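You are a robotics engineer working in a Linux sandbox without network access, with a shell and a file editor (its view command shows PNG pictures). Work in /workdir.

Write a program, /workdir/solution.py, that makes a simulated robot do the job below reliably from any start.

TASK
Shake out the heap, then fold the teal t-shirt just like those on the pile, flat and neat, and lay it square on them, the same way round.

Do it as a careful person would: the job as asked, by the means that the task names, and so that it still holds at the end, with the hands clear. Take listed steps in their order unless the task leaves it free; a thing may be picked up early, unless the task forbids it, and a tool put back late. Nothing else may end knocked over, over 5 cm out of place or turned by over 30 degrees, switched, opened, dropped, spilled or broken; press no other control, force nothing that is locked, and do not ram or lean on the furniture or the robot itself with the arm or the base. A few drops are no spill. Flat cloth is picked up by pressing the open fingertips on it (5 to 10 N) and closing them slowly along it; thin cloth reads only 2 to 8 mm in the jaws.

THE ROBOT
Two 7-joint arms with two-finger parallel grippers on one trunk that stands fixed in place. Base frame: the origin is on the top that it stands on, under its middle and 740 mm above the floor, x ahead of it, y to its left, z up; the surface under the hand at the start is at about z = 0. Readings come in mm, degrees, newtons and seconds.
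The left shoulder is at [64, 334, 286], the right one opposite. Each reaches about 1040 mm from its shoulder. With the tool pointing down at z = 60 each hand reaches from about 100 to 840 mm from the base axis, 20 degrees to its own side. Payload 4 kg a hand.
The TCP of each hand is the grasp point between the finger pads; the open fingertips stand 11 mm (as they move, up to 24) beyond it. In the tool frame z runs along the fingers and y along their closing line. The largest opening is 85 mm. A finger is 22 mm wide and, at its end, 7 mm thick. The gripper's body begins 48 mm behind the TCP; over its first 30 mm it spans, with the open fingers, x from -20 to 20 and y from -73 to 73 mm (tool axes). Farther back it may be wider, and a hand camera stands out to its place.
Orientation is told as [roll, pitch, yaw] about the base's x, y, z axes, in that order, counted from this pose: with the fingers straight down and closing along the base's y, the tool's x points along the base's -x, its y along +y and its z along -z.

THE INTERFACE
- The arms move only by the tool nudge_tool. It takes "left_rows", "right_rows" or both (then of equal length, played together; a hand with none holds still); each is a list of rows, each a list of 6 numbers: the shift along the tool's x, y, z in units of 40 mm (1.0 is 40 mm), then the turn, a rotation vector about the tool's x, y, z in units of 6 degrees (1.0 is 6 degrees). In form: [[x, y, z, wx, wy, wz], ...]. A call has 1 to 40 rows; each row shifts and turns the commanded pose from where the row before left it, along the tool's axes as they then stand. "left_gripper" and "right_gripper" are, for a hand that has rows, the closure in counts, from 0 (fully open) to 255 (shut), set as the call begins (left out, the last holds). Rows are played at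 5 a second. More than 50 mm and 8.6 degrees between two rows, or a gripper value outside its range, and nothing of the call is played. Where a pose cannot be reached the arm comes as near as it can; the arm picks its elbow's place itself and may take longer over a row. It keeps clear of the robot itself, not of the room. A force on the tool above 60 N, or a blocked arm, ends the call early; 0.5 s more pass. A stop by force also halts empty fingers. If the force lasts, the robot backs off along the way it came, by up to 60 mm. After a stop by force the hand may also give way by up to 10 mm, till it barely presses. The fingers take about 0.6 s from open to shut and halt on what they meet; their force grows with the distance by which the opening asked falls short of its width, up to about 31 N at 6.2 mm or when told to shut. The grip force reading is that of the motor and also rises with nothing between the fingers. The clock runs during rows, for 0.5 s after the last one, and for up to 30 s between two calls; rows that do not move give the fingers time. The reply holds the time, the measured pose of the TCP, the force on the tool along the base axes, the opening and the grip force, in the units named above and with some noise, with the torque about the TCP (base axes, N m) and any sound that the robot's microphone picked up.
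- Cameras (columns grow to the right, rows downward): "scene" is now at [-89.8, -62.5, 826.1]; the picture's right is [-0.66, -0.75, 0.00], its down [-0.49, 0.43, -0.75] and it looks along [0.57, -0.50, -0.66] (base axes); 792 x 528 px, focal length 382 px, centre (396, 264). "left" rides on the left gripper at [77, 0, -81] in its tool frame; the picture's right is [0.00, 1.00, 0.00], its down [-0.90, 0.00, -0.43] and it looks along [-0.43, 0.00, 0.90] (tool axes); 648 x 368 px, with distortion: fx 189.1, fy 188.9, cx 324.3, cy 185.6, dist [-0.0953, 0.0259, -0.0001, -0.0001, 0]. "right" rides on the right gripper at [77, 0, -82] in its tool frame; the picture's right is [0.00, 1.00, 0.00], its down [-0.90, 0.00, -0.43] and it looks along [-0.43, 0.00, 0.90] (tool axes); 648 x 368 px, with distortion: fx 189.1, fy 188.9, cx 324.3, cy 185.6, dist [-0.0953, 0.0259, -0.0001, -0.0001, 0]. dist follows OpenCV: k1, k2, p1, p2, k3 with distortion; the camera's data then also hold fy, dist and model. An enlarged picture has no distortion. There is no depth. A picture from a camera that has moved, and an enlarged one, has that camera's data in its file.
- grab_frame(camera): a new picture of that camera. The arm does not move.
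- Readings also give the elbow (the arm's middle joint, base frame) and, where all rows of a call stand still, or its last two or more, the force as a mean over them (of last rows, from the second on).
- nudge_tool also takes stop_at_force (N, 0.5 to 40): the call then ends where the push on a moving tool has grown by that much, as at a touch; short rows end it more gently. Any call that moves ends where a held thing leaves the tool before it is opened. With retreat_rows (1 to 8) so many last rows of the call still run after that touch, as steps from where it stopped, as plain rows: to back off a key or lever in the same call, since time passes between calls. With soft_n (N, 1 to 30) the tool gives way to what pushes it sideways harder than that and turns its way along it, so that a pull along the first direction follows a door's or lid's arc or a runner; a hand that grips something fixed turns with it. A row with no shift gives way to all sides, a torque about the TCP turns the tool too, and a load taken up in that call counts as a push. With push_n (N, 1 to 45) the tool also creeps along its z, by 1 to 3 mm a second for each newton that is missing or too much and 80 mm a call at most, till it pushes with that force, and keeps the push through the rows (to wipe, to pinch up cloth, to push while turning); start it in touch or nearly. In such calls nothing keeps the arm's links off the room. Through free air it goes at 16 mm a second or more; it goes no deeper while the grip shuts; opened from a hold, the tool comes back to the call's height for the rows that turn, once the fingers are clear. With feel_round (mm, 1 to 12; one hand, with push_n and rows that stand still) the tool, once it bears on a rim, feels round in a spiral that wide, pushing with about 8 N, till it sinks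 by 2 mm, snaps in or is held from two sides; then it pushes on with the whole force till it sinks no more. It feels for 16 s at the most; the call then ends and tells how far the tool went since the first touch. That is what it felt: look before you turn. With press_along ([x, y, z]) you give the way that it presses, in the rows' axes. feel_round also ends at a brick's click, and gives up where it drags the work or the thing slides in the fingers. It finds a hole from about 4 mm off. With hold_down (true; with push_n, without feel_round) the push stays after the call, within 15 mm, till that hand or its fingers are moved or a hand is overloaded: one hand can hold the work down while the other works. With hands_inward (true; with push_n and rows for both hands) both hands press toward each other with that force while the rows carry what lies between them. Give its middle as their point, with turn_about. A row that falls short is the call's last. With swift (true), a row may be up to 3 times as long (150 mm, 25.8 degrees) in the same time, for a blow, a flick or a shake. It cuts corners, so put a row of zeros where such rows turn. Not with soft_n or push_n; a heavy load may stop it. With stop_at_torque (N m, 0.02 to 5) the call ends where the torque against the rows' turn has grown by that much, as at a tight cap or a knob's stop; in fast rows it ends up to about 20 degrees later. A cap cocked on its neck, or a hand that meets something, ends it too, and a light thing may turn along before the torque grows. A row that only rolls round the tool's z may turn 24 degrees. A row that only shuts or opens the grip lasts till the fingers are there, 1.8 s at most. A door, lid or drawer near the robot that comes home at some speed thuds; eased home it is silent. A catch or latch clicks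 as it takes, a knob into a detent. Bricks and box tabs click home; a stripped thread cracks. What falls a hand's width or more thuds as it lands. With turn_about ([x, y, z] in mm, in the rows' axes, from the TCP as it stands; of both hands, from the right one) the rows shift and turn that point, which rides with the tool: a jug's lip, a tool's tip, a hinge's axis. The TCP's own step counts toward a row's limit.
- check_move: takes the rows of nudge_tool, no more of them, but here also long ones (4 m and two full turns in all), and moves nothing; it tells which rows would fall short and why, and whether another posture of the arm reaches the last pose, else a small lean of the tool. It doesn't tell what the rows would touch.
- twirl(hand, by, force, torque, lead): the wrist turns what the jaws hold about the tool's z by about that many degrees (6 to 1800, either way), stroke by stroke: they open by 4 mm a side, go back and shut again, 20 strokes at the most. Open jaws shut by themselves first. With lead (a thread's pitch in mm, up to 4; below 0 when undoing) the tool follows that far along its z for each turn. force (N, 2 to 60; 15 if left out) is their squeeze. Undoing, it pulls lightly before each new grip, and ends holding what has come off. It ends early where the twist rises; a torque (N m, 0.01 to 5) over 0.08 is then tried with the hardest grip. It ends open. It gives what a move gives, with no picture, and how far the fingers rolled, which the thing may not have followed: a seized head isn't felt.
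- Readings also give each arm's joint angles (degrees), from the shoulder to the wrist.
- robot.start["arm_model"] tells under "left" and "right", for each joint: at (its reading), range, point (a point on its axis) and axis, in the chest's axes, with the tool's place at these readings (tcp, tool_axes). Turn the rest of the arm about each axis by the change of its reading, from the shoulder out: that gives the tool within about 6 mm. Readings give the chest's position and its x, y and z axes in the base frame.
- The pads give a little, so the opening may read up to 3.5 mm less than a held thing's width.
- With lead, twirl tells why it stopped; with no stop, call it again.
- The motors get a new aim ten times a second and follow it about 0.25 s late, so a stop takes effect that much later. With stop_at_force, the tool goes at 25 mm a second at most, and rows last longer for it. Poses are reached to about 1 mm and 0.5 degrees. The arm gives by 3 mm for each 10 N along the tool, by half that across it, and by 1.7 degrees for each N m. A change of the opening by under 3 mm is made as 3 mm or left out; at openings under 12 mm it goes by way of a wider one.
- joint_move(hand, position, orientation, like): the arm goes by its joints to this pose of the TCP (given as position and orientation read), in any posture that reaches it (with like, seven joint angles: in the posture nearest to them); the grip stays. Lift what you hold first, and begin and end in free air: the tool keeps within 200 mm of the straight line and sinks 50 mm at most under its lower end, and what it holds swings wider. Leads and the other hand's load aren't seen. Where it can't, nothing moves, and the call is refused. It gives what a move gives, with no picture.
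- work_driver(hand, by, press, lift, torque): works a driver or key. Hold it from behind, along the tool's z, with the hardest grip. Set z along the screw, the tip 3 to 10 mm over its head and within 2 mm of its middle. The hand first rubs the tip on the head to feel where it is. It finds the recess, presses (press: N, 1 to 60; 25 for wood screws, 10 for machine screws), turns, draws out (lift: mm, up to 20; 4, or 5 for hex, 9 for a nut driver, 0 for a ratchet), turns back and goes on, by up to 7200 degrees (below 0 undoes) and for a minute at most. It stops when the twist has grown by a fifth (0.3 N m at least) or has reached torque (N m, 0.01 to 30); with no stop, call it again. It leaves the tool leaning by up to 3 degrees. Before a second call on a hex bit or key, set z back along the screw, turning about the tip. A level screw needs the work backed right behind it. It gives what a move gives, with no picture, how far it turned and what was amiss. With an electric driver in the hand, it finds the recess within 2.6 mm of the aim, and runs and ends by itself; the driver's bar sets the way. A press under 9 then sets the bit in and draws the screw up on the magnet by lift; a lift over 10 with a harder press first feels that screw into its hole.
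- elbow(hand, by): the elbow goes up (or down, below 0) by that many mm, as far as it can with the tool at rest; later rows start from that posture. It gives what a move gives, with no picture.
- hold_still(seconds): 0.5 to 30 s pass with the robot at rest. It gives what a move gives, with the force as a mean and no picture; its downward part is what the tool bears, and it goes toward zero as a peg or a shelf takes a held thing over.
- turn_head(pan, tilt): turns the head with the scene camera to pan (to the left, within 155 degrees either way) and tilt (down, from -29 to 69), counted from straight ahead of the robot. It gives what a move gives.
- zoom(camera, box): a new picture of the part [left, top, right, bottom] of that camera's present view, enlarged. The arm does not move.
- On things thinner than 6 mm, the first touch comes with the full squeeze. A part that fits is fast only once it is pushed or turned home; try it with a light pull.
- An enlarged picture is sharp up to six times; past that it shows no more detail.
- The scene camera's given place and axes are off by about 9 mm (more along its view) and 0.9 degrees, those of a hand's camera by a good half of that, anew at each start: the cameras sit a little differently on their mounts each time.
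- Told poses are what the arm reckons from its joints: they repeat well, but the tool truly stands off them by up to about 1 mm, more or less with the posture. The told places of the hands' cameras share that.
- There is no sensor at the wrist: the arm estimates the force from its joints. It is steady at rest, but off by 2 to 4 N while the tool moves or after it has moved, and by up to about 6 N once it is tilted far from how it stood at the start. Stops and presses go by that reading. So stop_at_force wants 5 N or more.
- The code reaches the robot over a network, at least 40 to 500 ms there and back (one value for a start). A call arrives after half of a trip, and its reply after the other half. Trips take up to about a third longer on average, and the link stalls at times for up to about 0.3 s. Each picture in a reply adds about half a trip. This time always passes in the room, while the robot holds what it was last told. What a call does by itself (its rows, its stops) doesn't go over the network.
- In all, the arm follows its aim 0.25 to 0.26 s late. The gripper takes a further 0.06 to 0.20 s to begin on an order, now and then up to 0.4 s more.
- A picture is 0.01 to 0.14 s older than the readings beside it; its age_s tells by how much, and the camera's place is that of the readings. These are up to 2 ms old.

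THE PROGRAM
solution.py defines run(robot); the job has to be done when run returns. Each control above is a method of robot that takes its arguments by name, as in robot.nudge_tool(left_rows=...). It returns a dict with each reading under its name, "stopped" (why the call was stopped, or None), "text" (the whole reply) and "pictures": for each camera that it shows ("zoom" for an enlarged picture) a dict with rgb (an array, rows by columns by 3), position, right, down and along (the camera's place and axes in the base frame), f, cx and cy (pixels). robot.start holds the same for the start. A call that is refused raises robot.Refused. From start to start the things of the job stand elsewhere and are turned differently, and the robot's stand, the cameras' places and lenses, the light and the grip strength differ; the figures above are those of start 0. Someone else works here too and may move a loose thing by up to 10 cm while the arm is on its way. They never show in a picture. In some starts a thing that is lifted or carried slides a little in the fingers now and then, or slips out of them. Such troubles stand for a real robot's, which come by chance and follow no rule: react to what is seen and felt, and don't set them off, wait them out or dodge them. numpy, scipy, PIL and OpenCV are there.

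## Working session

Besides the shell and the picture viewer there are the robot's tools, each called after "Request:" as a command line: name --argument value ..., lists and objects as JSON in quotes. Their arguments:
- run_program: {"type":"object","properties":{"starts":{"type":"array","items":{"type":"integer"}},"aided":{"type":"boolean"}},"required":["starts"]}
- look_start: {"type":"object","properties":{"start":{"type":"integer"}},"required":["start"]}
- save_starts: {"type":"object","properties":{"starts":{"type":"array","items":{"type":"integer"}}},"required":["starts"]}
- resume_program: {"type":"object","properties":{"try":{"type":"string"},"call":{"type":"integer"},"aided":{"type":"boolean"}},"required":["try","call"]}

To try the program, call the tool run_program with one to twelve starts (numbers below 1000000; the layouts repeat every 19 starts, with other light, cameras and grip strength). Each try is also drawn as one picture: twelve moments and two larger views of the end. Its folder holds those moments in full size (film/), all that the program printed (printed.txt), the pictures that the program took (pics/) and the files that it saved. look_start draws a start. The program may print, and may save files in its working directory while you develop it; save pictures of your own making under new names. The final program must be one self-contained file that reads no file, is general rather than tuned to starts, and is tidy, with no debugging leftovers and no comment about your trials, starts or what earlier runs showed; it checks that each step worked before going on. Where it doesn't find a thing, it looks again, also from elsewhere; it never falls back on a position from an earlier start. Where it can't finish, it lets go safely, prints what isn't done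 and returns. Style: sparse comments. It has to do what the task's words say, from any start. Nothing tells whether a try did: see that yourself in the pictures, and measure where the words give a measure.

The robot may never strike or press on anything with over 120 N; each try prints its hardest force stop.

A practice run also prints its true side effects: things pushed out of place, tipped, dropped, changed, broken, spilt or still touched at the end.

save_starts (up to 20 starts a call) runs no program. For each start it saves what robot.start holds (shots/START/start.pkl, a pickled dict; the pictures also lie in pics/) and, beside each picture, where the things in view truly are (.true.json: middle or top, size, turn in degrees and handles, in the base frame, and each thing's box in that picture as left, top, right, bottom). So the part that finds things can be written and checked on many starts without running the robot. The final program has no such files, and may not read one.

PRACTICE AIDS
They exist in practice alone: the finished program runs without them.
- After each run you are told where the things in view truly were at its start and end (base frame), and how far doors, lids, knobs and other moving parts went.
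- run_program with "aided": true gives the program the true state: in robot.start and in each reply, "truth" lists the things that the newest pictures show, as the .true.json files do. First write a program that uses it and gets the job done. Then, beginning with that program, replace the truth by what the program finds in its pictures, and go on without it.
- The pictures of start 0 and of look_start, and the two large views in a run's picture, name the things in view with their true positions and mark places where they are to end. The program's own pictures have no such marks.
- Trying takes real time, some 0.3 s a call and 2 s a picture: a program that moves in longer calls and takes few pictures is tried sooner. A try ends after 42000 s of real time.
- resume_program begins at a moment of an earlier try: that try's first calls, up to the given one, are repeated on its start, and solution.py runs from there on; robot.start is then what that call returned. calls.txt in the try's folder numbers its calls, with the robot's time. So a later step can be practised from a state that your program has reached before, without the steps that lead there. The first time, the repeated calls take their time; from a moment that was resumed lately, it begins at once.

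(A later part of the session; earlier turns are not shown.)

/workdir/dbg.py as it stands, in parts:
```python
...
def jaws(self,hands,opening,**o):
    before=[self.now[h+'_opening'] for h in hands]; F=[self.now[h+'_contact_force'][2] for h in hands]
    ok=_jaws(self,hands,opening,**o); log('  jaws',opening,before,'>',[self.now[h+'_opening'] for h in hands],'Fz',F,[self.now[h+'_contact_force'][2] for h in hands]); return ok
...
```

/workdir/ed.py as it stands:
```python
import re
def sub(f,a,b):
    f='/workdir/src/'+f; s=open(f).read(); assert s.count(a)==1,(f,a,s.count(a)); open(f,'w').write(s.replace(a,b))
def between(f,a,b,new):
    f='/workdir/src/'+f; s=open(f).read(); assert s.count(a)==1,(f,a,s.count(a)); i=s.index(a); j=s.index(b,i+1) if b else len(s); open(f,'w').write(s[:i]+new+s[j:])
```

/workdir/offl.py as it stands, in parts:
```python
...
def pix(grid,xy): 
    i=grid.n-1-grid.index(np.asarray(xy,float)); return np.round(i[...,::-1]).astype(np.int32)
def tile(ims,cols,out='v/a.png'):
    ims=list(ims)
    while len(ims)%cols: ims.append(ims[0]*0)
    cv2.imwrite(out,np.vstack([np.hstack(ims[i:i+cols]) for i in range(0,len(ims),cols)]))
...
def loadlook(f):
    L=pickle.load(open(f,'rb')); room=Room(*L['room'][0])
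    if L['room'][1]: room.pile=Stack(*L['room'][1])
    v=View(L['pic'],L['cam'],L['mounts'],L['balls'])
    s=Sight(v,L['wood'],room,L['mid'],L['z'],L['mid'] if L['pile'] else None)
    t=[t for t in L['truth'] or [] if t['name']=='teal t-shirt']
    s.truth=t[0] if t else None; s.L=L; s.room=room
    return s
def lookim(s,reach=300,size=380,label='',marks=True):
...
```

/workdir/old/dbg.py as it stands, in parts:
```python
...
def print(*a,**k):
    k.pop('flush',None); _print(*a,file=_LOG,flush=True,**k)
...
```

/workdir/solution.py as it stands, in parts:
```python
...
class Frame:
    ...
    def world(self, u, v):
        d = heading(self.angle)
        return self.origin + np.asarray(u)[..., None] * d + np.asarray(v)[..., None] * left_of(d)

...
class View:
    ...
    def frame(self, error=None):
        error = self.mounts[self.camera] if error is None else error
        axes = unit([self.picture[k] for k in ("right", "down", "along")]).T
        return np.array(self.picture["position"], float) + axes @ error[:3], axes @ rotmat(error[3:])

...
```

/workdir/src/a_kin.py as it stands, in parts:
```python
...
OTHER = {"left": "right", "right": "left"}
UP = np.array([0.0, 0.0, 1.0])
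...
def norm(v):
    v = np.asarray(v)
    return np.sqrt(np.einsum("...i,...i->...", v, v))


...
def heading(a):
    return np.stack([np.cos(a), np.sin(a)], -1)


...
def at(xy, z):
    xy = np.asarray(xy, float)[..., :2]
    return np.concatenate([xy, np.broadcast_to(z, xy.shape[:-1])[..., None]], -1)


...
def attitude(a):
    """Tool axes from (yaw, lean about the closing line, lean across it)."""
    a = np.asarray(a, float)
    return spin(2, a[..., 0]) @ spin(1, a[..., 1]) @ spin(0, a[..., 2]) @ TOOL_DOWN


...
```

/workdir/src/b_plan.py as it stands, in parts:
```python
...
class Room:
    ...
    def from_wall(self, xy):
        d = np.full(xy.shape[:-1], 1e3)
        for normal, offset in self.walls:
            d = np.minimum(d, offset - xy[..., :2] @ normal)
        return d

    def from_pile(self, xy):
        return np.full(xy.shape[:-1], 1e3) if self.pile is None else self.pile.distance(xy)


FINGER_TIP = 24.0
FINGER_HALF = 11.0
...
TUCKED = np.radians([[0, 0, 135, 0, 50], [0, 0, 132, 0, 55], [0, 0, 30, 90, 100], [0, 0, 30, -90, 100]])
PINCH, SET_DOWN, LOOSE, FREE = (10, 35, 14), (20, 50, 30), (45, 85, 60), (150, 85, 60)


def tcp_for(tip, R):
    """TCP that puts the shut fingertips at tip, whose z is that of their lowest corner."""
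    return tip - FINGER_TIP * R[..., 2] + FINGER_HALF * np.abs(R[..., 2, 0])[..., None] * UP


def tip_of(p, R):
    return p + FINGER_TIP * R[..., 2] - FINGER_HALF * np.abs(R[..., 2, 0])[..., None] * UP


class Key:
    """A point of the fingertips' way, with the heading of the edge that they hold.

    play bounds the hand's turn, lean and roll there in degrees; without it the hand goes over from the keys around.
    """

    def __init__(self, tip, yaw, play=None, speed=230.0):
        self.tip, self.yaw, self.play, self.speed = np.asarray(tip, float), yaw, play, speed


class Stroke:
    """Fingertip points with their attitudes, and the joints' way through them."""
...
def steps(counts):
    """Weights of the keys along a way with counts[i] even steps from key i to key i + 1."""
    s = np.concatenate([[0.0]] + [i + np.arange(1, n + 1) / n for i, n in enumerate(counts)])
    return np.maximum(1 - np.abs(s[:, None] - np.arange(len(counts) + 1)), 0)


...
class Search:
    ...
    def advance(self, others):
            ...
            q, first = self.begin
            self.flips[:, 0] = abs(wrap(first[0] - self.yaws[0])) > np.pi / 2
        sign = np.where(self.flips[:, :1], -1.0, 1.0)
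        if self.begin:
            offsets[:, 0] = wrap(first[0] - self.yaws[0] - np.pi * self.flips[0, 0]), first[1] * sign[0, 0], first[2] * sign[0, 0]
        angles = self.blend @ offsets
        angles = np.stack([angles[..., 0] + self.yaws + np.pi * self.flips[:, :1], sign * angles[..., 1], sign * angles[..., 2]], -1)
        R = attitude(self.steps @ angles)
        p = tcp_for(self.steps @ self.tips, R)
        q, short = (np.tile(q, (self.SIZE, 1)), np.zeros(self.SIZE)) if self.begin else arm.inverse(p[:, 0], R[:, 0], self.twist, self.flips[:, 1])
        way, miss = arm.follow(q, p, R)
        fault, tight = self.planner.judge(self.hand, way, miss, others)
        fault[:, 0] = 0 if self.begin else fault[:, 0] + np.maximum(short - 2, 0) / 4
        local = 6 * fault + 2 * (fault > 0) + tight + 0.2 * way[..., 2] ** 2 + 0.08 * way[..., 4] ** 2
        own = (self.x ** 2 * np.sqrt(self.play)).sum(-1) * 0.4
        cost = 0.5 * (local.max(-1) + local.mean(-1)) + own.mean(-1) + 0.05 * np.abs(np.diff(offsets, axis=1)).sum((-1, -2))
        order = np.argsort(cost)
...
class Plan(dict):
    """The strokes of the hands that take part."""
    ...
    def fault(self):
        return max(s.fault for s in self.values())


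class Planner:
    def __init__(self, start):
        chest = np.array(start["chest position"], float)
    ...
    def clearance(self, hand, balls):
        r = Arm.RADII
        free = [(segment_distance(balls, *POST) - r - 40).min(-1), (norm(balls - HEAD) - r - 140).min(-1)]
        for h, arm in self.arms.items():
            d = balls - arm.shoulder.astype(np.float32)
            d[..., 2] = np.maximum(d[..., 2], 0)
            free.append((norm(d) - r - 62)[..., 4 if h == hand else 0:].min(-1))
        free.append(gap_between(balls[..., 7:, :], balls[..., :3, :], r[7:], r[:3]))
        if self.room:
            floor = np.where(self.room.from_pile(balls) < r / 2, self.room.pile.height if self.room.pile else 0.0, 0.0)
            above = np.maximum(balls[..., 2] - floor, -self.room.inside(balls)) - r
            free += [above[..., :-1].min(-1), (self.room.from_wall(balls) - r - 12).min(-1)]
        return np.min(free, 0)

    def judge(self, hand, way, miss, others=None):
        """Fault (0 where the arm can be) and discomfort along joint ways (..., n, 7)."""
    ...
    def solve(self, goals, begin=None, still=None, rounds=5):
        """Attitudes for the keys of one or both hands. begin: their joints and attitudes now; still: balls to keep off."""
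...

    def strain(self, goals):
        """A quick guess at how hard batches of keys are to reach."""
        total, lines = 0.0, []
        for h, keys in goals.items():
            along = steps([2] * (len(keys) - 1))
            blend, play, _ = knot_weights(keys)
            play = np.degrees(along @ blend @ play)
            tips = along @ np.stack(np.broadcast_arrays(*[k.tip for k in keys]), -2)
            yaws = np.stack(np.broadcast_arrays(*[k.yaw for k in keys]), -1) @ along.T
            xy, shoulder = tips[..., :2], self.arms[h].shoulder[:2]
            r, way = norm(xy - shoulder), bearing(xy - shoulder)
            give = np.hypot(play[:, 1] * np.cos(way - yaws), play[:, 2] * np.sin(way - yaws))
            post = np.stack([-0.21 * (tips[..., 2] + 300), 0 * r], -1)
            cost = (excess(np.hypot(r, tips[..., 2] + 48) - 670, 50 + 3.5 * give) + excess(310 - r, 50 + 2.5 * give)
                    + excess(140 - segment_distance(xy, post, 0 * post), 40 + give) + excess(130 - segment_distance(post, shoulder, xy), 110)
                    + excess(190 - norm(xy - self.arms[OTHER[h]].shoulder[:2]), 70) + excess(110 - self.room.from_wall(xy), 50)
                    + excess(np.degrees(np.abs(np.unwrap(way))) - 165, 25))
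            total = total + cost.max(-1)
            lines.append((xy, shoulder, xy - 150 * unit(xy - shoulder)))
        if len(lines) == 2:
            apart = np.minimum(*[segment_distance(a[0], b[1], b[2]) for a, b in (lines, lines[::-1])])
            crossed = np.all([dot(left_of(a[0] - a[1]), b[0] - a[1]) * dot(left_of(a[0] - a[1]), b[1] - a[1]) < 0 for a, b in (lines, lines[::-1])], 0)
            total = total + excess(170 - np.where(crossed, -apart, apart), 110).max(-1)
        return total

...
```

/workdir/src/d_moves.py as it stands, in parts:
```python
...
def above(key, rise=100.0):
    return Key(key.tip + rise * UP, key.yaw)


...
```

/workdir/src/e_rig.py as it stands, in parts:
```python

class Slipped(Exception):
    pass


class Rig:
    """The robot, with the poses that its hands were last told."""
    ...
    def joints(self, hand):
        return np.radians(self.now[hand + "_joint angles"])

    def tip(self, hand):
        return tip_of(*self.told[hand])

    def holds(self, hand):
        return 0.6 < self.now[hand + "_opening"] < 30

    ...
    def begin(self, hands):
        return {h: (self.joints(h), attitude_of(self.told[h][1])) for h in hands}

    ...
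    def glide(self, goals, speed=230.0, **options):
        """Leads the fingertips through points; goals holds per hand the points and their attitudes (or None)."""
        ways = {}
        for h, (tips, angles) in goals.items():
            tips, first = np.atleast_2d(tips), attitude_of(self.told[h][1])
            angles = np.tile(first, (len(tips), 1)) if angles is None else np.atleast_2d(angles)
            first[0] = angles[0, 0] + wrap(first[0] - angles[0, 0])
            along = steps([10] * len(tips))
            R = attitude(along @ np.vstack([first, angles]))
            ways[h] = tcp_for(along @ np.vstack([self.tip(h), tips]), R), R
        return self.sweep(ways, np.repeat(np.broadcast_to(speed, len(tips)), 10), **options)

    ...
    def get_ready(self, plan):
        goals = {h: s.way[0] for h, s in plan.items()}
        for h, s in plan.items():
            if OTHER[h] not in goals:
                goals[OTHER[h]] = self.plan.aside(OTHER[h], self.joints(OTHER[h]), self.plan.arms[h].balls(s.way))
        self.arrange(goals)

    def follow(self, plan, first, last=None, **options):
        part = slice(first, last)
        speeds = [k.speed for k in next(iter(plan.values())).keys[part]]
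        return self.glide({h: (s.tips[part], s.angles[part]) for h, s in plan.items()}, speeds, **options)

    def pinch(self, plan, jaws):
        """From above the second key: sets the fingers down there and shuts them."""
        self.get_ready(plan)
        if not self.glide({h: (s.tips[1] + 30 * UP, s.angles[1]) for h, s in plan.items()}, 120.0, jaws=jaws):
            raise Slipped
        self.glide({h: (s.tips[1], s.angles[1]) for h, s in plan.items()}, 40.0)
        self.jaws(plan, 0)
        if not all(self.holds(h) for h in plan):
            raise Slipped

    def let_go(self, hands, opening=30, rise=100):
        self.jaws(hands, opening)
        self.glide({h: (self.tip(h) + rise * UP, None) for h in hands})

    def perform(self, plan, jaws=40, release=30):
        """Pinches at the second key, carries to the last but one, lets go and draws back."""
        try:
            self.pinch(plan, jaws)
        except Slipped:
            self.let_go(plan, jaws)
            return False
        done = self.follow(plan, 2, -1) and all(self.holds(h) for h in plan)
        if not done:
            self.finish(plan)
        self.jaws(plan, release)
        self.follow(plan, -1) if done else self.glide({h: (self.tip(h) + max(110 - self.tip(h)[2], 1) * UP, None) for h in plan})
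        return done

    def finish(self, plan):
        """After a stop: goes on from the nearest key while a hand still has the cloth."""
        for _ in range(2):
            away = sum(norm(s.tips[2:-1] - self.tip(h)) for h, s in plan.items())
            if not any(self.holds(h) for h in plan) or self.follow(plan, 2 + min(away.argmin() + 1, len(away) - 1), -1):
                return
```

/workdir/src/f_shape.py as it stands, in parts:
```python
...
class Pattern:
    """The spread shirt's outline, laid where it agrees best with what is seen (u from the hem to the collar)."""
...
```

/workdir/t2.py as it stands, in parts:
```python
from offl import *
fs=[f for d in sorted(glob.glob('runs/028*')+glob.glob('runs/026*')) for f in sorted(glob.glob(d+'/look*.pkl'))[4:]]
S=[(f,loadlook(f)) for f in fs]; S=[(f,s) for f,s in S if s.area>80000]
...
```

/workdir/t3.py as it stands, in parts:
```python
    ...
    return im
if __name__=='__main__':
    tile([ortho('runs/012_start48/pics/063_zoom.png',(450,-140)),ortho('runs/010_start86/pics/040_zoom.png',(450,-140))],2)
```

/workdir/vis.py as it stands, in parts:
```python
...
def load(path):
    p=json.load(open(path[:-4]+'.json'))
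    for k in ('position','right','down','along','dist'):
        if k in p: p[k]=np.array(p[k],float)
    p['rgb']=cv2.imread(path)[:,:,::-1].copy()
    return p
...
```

```bash
cd /workdir && python3 -c "
import cv2,glob,numpy as np
fs=['020_start48/pics/186_zoom.png','021_start48/pics/195_zoom.png','021_start48/pics/203_zoom.png','022_start48/pics/195_zoom.png','022_start48/pics/202_zoom.png','023_start48/pics/199_zoom.png','023_start48/pics/207_zoom.png','024_start48/pics/196_zoom.png','024_start48/pics/203_zoom.png','025_start48/pics/185_zoom.png']
ims=[]
for f in fs:
    im=cv2.resize(cv2.imread('runs/'+f),(380,380),interpolation=cv2.INTER_AREA); cv2.putText(im,f[:3]+' '+f[-12:-9],(3,14),0,0.5,(0,255,255),1); ims.append(im)
cv2.imwrite('v/a.png',np.vstack([np.hstack(ims[:5]),np.hstack(ims[5:])]))
"; tail -32 runs/023_start48/solution.py
```

```text
def variant():
    import os
    for i in range(100):
        try: os.close(os.open('/tmp/claim_%d'%i,os.O_CREAT|os.O_EXCL)); print('variant',i); return i
        except FileExistsError: pass
def pinch(g,pts,yaws,jaws=40,z=0,above=110):
    for h in pts: reach(g,h,[Key(at(pts[h],above),turn=yaws[h],lean=(-40,40)),Key(at(pts[h],z))],jaws=jaws)
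    g.glide({h:(at(pts[h],z),None) for h in pts}); shut(g,list(pts))
def letgo(g,hands,jaws=40,d=(0,0,110)):
    shut(g,hands,jaws); g.glide({h:(g.tip(h)+d,None) for h in hands})
def arc(a,b,hf=0.85,n=6,zend=10):
    a,b=np.array(a,float),np.array(b,float); r=norm(b-a)/2
    return [at(a+(b-a)*(1-np.cos(t))/2,hf*r*np.sin(t)+zend*t/np.pi) for t in np.linspace(0,np.pi,n+1)[1:]]
def run(robot):
    resumed(robot); V=variant()
    g=Rig(robot); d=Dbg(g); g.plan.room=room_of(10)
    T=dict(turn=(-1,1),roll=(-5,5))
    up=[(585,50),(520,160),(500,250),(560,265)]; down=[(555,215),(520,170),(430,90),(350,14)]; out=-1
    if V==0: A={'right':np.array([592.,-160])}
    if V==1:
        A={'right':np.array([412.,-155])}; up=[(420,50),(480,160),(480,250),(390,265)]; down=[(395,215),(430,170),(520,90),(600,14)]; out=1
    if V==2: A={'right':np.array([588.,-218]),'left':np.array([596.,-104])}
    for h in A:
        reach(g,h,[Key(at(A[h],110),turn=86,lean=0 if V<2 else ((15,30) if h=='left' else (-20,-10))),Key(at(A[h],0))],jaws=54)
    g.glide({h:(at(A[h],1),None) for h in A}); d.say('down'); shut(g,list(A)); d.say('shut')
    carry(g,{h:[Key([x,A[h][1],z],**T) for x,z in up] for h in A},speed=180); d.say('up')
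    p=d.shot(); d.zoom(p,[up[-1][0],-155,170],160)
    carry(g,{h:[Key([x,A[h][1],z],**T) for x,z in down] for h in A},speed=150)
    letgo(g,list(A),30,(25*out,0,100))
    park(g,R=(520,-500,400))
    p=d.shot(); d.zoom(p,[470,-150,0],170); print([t for t in d.truth if 'teal' in t['name']])
    g.call('hold_still',seconds=1)
```

View /workdir/v/a.png

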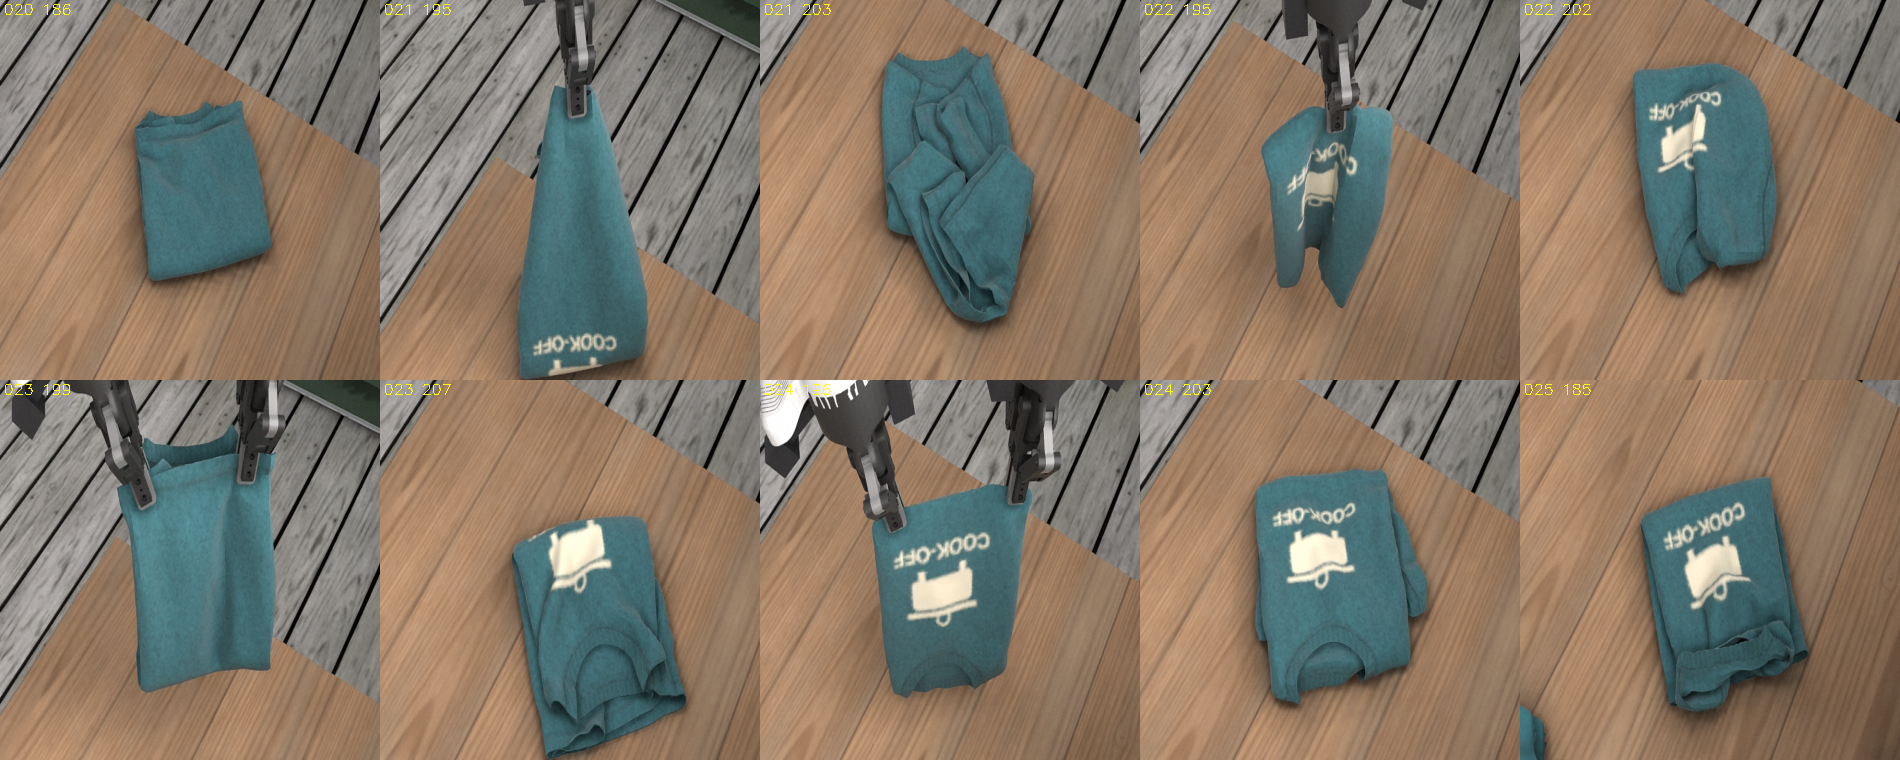

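```bash
cd /workdir && cat > pk.py <<'EOF'
from offl import *
import sys
def patim(s,size,label,p=None):
    im,g=lookim(s,size=size,label=label,marks=False,reach=310)
    if s.area>70000:
        p=p or Pattern(s)
        for q,o in zip(pix(g,p.frame.world(*p.EDGE.T)),p.off):
            cv2.circle(im,tuple(q.tolist()),1,(0,255,0) if abs(o)<9 else (0,0,255) if o<0 else (255,128,0),-1)
        cv2.putText(im,'m%.2f s%.2f'%(p.match,p.stray),(3,size-8),0,0.45,(0,255,255),1)
    return cv2.resize(im,(size,size))
if __name__=='__main__':
    first=int(sys.argv[1]); cols=int(sys.argv[2]); size=int(sys.argv[3]); rows=[]
    for d in sys.argv[4:]:
        ims=[]
        for f in sorted(glob.glob(d+'/look*.pkl'))[first:]:
            s=loadlook(f); ims.append(patim(s,size,d.split('start')[1]+':'+f[-6:-4]+' A%.0f'%(s.area/1000)))
        while len(ims)%cols: ims.append(np.zeros((size,size,3),'u1'))
        rows+=ims
    tile(rows,cols)
EOF
python3 pk.py 4 7 270 runs/028_start{1,2,3,5,7,10}; tail -75 runs/028_start3/solution.py
```

```text
    if not ok or off>8: log('  travel',hand,ok,'off %.0f'%off,np.degrees(self.joints(hand)).round(),np.degrees(goal).round())
    return ok
Rig.travel=travel
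_look=Job.look
def look(self,points,z,pile=False,hands=HANDS):
    s=_look(self,points,z,pile,hands); D.n+=1
    t=shirt_truth()
    log('look',D.n,'call',D.calls,s.view.camera,'mid',s.middle,'area %.0f ink %.0f blind %.2f'%(s.area,s.inked,s.blind.mean()),'eye',s.view.frame()[0].round(), '' if not t else 'top %s open %s'%(t.get('top_z'),t.get('lies_open')))
    pic=dict(s.view.picture); pic['rgb']=np.array(pic['rgb'])
    pickle.dump(dict(pic=pic,cam=s.view.camera,mounts=dict(self.mounts),balls=s.view.balls,wood=self.wood[s.view.camera],z=z,mid=s.middle,pile=pile,truth=D.truth,call=D.calls,
                     room=room_data(self.plan.room)),open('look%02d.pkl'%D.n,'wb'))
    return s
Job.look=look
def room_data(r):
    p=r.pile
    return (r.middle,r.axes,r.half,r.walls),p and (p.origin,float(p.angle),p.length,p.width,p.height)
def save_state(job):
    pickle.dump(dict(room=room_data(job.plan.room),mounts=job.mounts,wood=job.wood,sites=[(c,s.origin,float(s.angle)) for c,s in job.sites],arm_model=job.rig.robot.start['arm_model']),open('state.pkl','wb'))
def resumed(robot,folder):
    S=pickle.load(open('/workdir/runs/'+folder+'/state.pkl','rb'))
    robot.start=dict(robot.hold_still(seconds=0.5),arm_model=S['arm_model'])
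    job=Job(robot); job.plan.room=Room(*S['room'][0]); job.plan.room.pile=Stack(*S['room'][1]); job.mounts.update(S['mounts']); job.wood=S['wood']
    job.sites=[(c,Frame(o,a)) for c,o,a in S['sites']]; save_state(job)
    return job
def variant():
    for i in range(100):
        try: os.close(os.open('/tmp/claim_%d'%i,os.O_CREAT|os.O_EXCL)); log('variant',i); return i
        except FileExistsError: pass
def guarded(f):
    def run(robot):
        try: f(robot)
        except Exception: log(traceback.format_exc()); _print('ERR',traceback.format_exc()[-300:])
    return run
def snap(job,point,name,r=330):
    v=np.asarray(point,float)-np.array([-100,0,826.])
    job.rig.call('turn_head',pan=float(np.degrees(bearing(v))),tilt=float(np.clip(np.degrees(np.arctan2(-v[2],norm(v[:2]))),-29,69)))
    px=int(382*r/norm(v))
    pic=job.rig.call('zoom',camera='scene',box=[396-px,max(264-px,0),396+px,min(264+px,528)])['pictures']['zoom']
    cv2.imwrite('snap_%s.png'%name,np.array(pic['rgb'])[:,:,::-1])
@guarded
def run(robot):
    job=Job(robot)
    s=job.survey(); save_state(job)
    p=job.plan.room.pile
    log('pile',p.middle,np.degrees(p.angle).round(1),round(p.length),round(p.width))
    log('sites',[(round(c,1),f.world(210,0).round(),np.degrees(f.angle).round()) for c,f in job.sites])
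    last=None; n=0
    for step in range(7):
        r=None
        if step>1:
            C=np.array(shirt_truth()['own_corners'])[:,:2]; tips=s.tips(28,0.46)
            G=[min(tips,key=lambda t:norm(t[0]-c)) for c in C]; off=[norm(g[0]-c) for g,c in zip(G,C)]
            G=[g[0]+17*g[1] for g in G]
            sides=[(i,j) for i,j in ((0,3),(1,2)) if off[i]<35 and off[j]<45 and norm(G[i]-G[j])>240]
            log('off',np.round(off),sides)
            for i,j in sides[::1 if step%2 else -1]:
                a,b=G[i],G[j]; hem_first=left_of(b-a)@(s.middle-a)>0
                now=-1 if hem_first else 1
                flip=s.inked>1000 or n==2
                side=-now if flip else now
                places=[(c+crowding(job.plan,f,[(350,-side*300),(420,-side*220),(270,-side*260)],0,10,10),side_hold(f,side),flip) for c,f in job.sites]
                r=job.hang(np.array([a,b] if hem_first else [b,a]),places,475); last='side flip %s'%flip
                if r: n+=1; break
            hems=s.hems()
            if r is None and off[0]<35 and off[1]<35 and hems and hems[0][0]<20:
                f,c=hems[0][1:]; last='hem'
                r=job.hang(np.array([f.world(13,f.local(c[0])[1]-15),f.world(13,f.local(c[1])[1]+15)]),[(c,hem_hold(f),fl) for c,f in job.sites for fl in (0,1)],LENGTH)
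        if r is None and step and last!='stretch':
            last='stretch'; r=job.stretch(s)
        if r is None:
            last='trail'; r=job.trail(s)
        log('op',last,r and r[0])
        if r is None: break
        s=job.look(ring(r[1].mean(0),260) if r[0] else ring(s.middle,260),8)
        if n>=3: break
```

View /workdir/v/a.png

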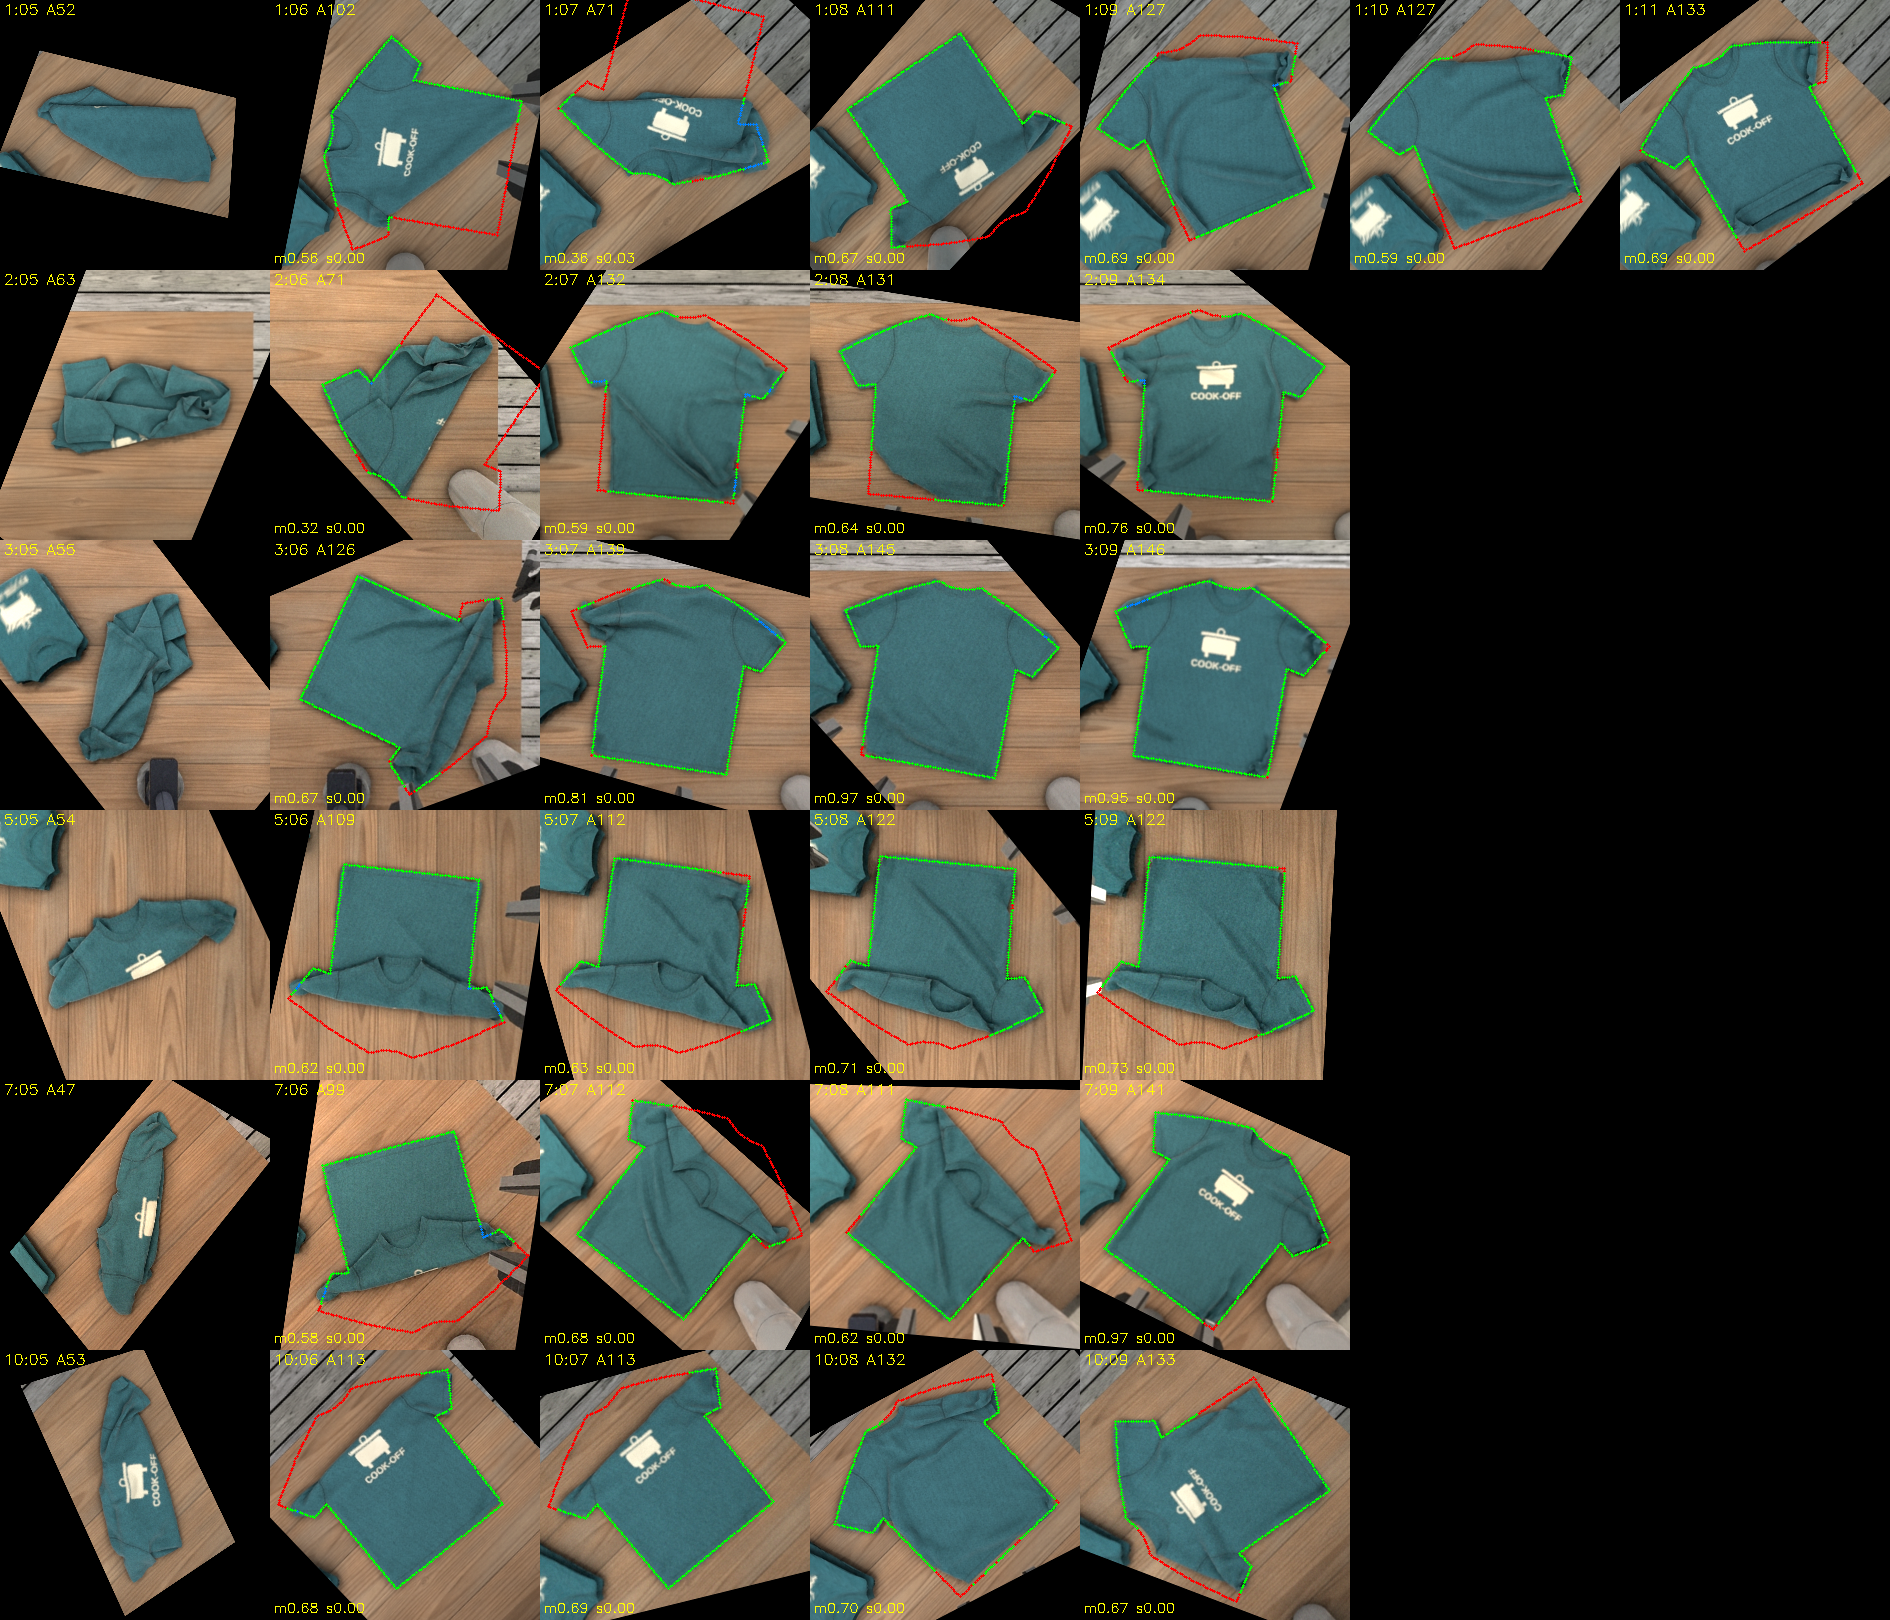

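```bash
cd /workdir && cp -r src old/src_029 && python3 - <<'EOF'
from ed import *
# ---- planner fixes
between('b_plan.py','def tcp_for','class Key:','''def finger_offset(R):
    """From the TCP to where the shut fingertips touch, which is near their lowest corner."""
    tilt = R[..., 2, :1]
    return FINGER_TIP * R[..., 2] - FINGER_HALF * np.abs(tilt) * UP - 8 * np.clip(tilt / 0.3, -1, 1) * R[..., 0] * (1, 1, 0)


''')
sub('b_plan.py','p = tcp_for(self.steps @ self.tips, R)','p = self.steps @ self.tips - finger_offset(R)')
sub('b_plan.py','PINCH, SET_DOWN, LOOSE, FREE = (10, 35, 14),','WALL_MARGINS = np.array([12, 20, 28, 35, 28, 20] + [15] * 10)\nPINCH, SET_DOWN, LOOSE, FREE = (12, 35, 9),')
sub('b_plan.py','''            free += [above[..., :-1].min(-1), (self.room.from_wall(balls) - r - 12).min(-1)]
''','''            free += [above[..., :-1].min(-1), (self.room.from_wall(balls) - r - WALL_MARGINS).min(-1)]
            if self.room.pile:
                tip = balls[..., -1, :] + 0.6 * (balls[..., -1, :] - balls[..., 10, :])
                free.append(3 * np.maximum(self.room.from_pile(tip) - 32, tip[..., 2] - self.room.pile.height))
''')
sub('b_plan.py','''        return max(s.fault for s in self.values())
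''','''        return max(s.fault for s in self.values())

    def part(self, *ends):
        return Plan({h: Stroke(s.keys[slice(*ends)], s.angles[slice(*ends)], s.way, s.cost, s.fault) for h, s in self.items()})
''')
sub('b_plan.py','''    def strain(self, goals):''','''    def foresee(self, plan, joints, still):
        """The fault of a plan if it is begun at these joints."""
        ways = {}
        for h, s in plan.items():
            along = steps([8] * (len(s.keys) - 1))
            R = attitude(along @ s.angles)
            ways[h] = self.arms[h].follow(joints[h], along @ s.tips - finger_offset(R), R)
        balls = {h: self.arms[h].balls(way) for h, (way, _) in ways.items()}
        return max(self.judge(h, *ways[h], balls.get(OTHER[h], still))[0][1:].max() for h in plan)

    def strain(self, goals):''')
# ---- rig
sub('e_rig.py','''

class Slipped(Exception):
    pass
''','')
sub('e_rig.py','return tip_of(*self.told[hand])','return self.told[hand][0] + finger_offset(self.told[hand][1])')
sub('e_rig.py','ways[h] = tcp_for(along @ np.vstack([self.tip(h), tips]), R), R','ways[h] = along @ np.vstack([self.tip(h), tips]) - finger_offset(R), R')
between('e_rig.py','    def follow(self, plan',None,'''    def pinch(self, plan, jaws):
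        """Sets the fingers down at the second key and shuts them; an empty hand tries once more, further into the cloth."""
        self.get_ready(plan)
        hands = list(plan)
        for deeper in (0, 9):
            tips = {h: plan[h].tips[1] + at(deeper * heading(plan[h].keys[1].yaw - np.pi / 2), -deeper / 6) for h in hands}
            if not self.glide({h: (tips[h] + 30 * UP, plan[h].angles[1]) for h in hands}, 120.0, jaws=jaws + deeper):
                break
            self.glide({h: (tips[h], plan[h].angles[1]) for h in hands}, 40.0)
            self.jaws(hands, 0)
            hands = [h for h in plan if not self.holds(h)]
            if not hands:
                return True
        self.let_go(plan, jaws)
        return False

    def lead(self, plan):
        """Carries on from the first key through the others, after a stop too. True if nothing stopped or slipped."""
        first = 1
        for attempt in range(3):
            ahead = plan.part(first, None)
            if not any(self.holds(h) for h in plan):
                break
            if self.glide({h: (s.tips, s.angles) for h, s in ahead.items()}, [k.speed for k in next(iter(ahead.values())).keys]):
                return attempt == 0 and all(self.holds(h) for h in plan)
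            away = sum(norm(s.tips - self.tip(h)) for h, s in ahead.items())
            first += min(away.argmin() + 1, len(away) - 1)
        return False

    def solve_on(self, goals):
        """A plan that goes on from where the hands are to the keys after the first."""
        goals = {h: [Key(self.tip(h), keys[0].yaw, FREE)] + keys[1:] for h, keys in goals.items()}
        return self.plan.solve(goals, self.begin(goals), self.balls(OTHER[next(iter(goals))]))

    def revise(self, plan):
        """The plan, or a better one if the elbows have drifted so that it would hit something."""
        fault = self.plan.foresee(plan, {h: self.joints(h) for h in plan}, self.balls(OTHER[next(iter(plan))]))
        for _ in range(3):
            if fault > 0:
                other = self.solve_on({h: s.keys for h, s in plan.items()})
                if other.fault < fault:
                    plan, fault = other, other.fault
        return plan

    def let_go(self, plan, opening=30):
        """Opens the fingers and draws them back, to the plan's last key if they are near it."""
        self.jaws(plan, opening)
        if all(norm(s.tips[-2] - self.tip(h)) < 20 for h, s in plan.items()):
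            self.glide({h: (s.tips[-1], s.angles[-1]) for h, s in plan.items()})
        else:
            self.glide({h: (at(self.tip(h), max(self.tip(h)[2] + 1, 120)), None) for h in plan})

    def perform(self, plan, jaws=40, pause=None):
        """Pinches at the second key, carries to the last but one and lets go. True if all went as planned."""
        if not self.pinch(plan, jaws):
            return False
        plan, done = plan.part(1, None), True
        if pause:
            done = self.lead(plan.part(pause + 1))
            plan = self.revise(plan.part(pause, None))
        done = self.lead(plan.part(-1)) and done
        self.let_go(plan)
        return done
''')
EOF
grep -n "tcp_for\|tip_of\|Slipped" src/*.py dbg.py; grep -h -i "moved\|pushed\|leant" runs/0{09,10,26,28}*/printed.txt | head; cat runs/028_start3/printed.txt | head -20; python3 - <<'EOF'
import pickle,glob,numpy as np
for d in sorted(glob.glob('/workdir/runs/02[68]*')):
    out=[]
    for f in sorted(glob.glob(d+'/look*.pkl')):
        L=pickle.load(open(f,'rb'))
        out.append([(t['name'][:1],*np.round(t.get('centre',t.get('middle',[0,0]))[:2]).astype(int).tolist()) for t in L['truth'] or [] if 'teal' in t['name']])
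    P=sorted({t for o in out for t in o if t[0]=='f'}); H=sorted({t for o in out[:4] for t in o if t[0]=='t'})
    print(d[-11:],P,H)
EOF
```

```text
/026_start0 [('f', 419, 2), ('f', 420, 12)] [('t', 622, -431)]
026_start10 [('f', 213, 218), ('f', 215, 203)] [('t', 485, -241)]
026_start14 [('f', -181, 188), ('f', -170, 177)] [('t', 359, -60)]
/026_start2 [('f', 328, 331), ('f', 339, 342)] [('t', 146, -190)]
/026_start4 [('f', 384, -28), ('f', 392, -25)] [('t', 133, -587)]
/026_start5 [] [('t', 196, -38)]
/028_start0 [('f', 419, 2), ('f', 420, 12), ('f', 421, 4), ('f', 422, 16), ('f', 423, 6), ('f', 449, -28), ('f', 449, -10), ('f', 450, -27)] [('t', 622, -431)]
/028_start1 [('f', 201, -44), ('f', 207, -36)] [('t', 365, -442)]
028_start10 [('f', 213, 218), ('f', 215, 203)] [('t', 485, -241)]
028_start12 [('f', 362, -117), ('f', 371, -113)] [('t', 199, -473)]
028_start14 [('f', -181, 188), ('f', -170, 177)] [('t', 359, -60)]
028_start15 [('f', 367, 287), ('f', 377, 285)] [('t', 245, -266)]
/028_start2 [('f', 328, 331), ('f', 339, 342)] [('t', 146, -190)]
/028_start3 [('f', 345, 291)] [('t', 219, -258)]
/028_start4 [('f', 384, -28), ('f', 392, -25)] [('t', 133, -587)]
/028_start5 [('f', -179, 226), ('f', -177, 236)] [('t', 196, -38)]
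/028_start7 [('f', 355, 164), ('f', 364, 169)] [('t', 531, -341)]
/028_start8 [('f', -174, 194), ('f', -171, 185)] [('t', 308, -54)]
```

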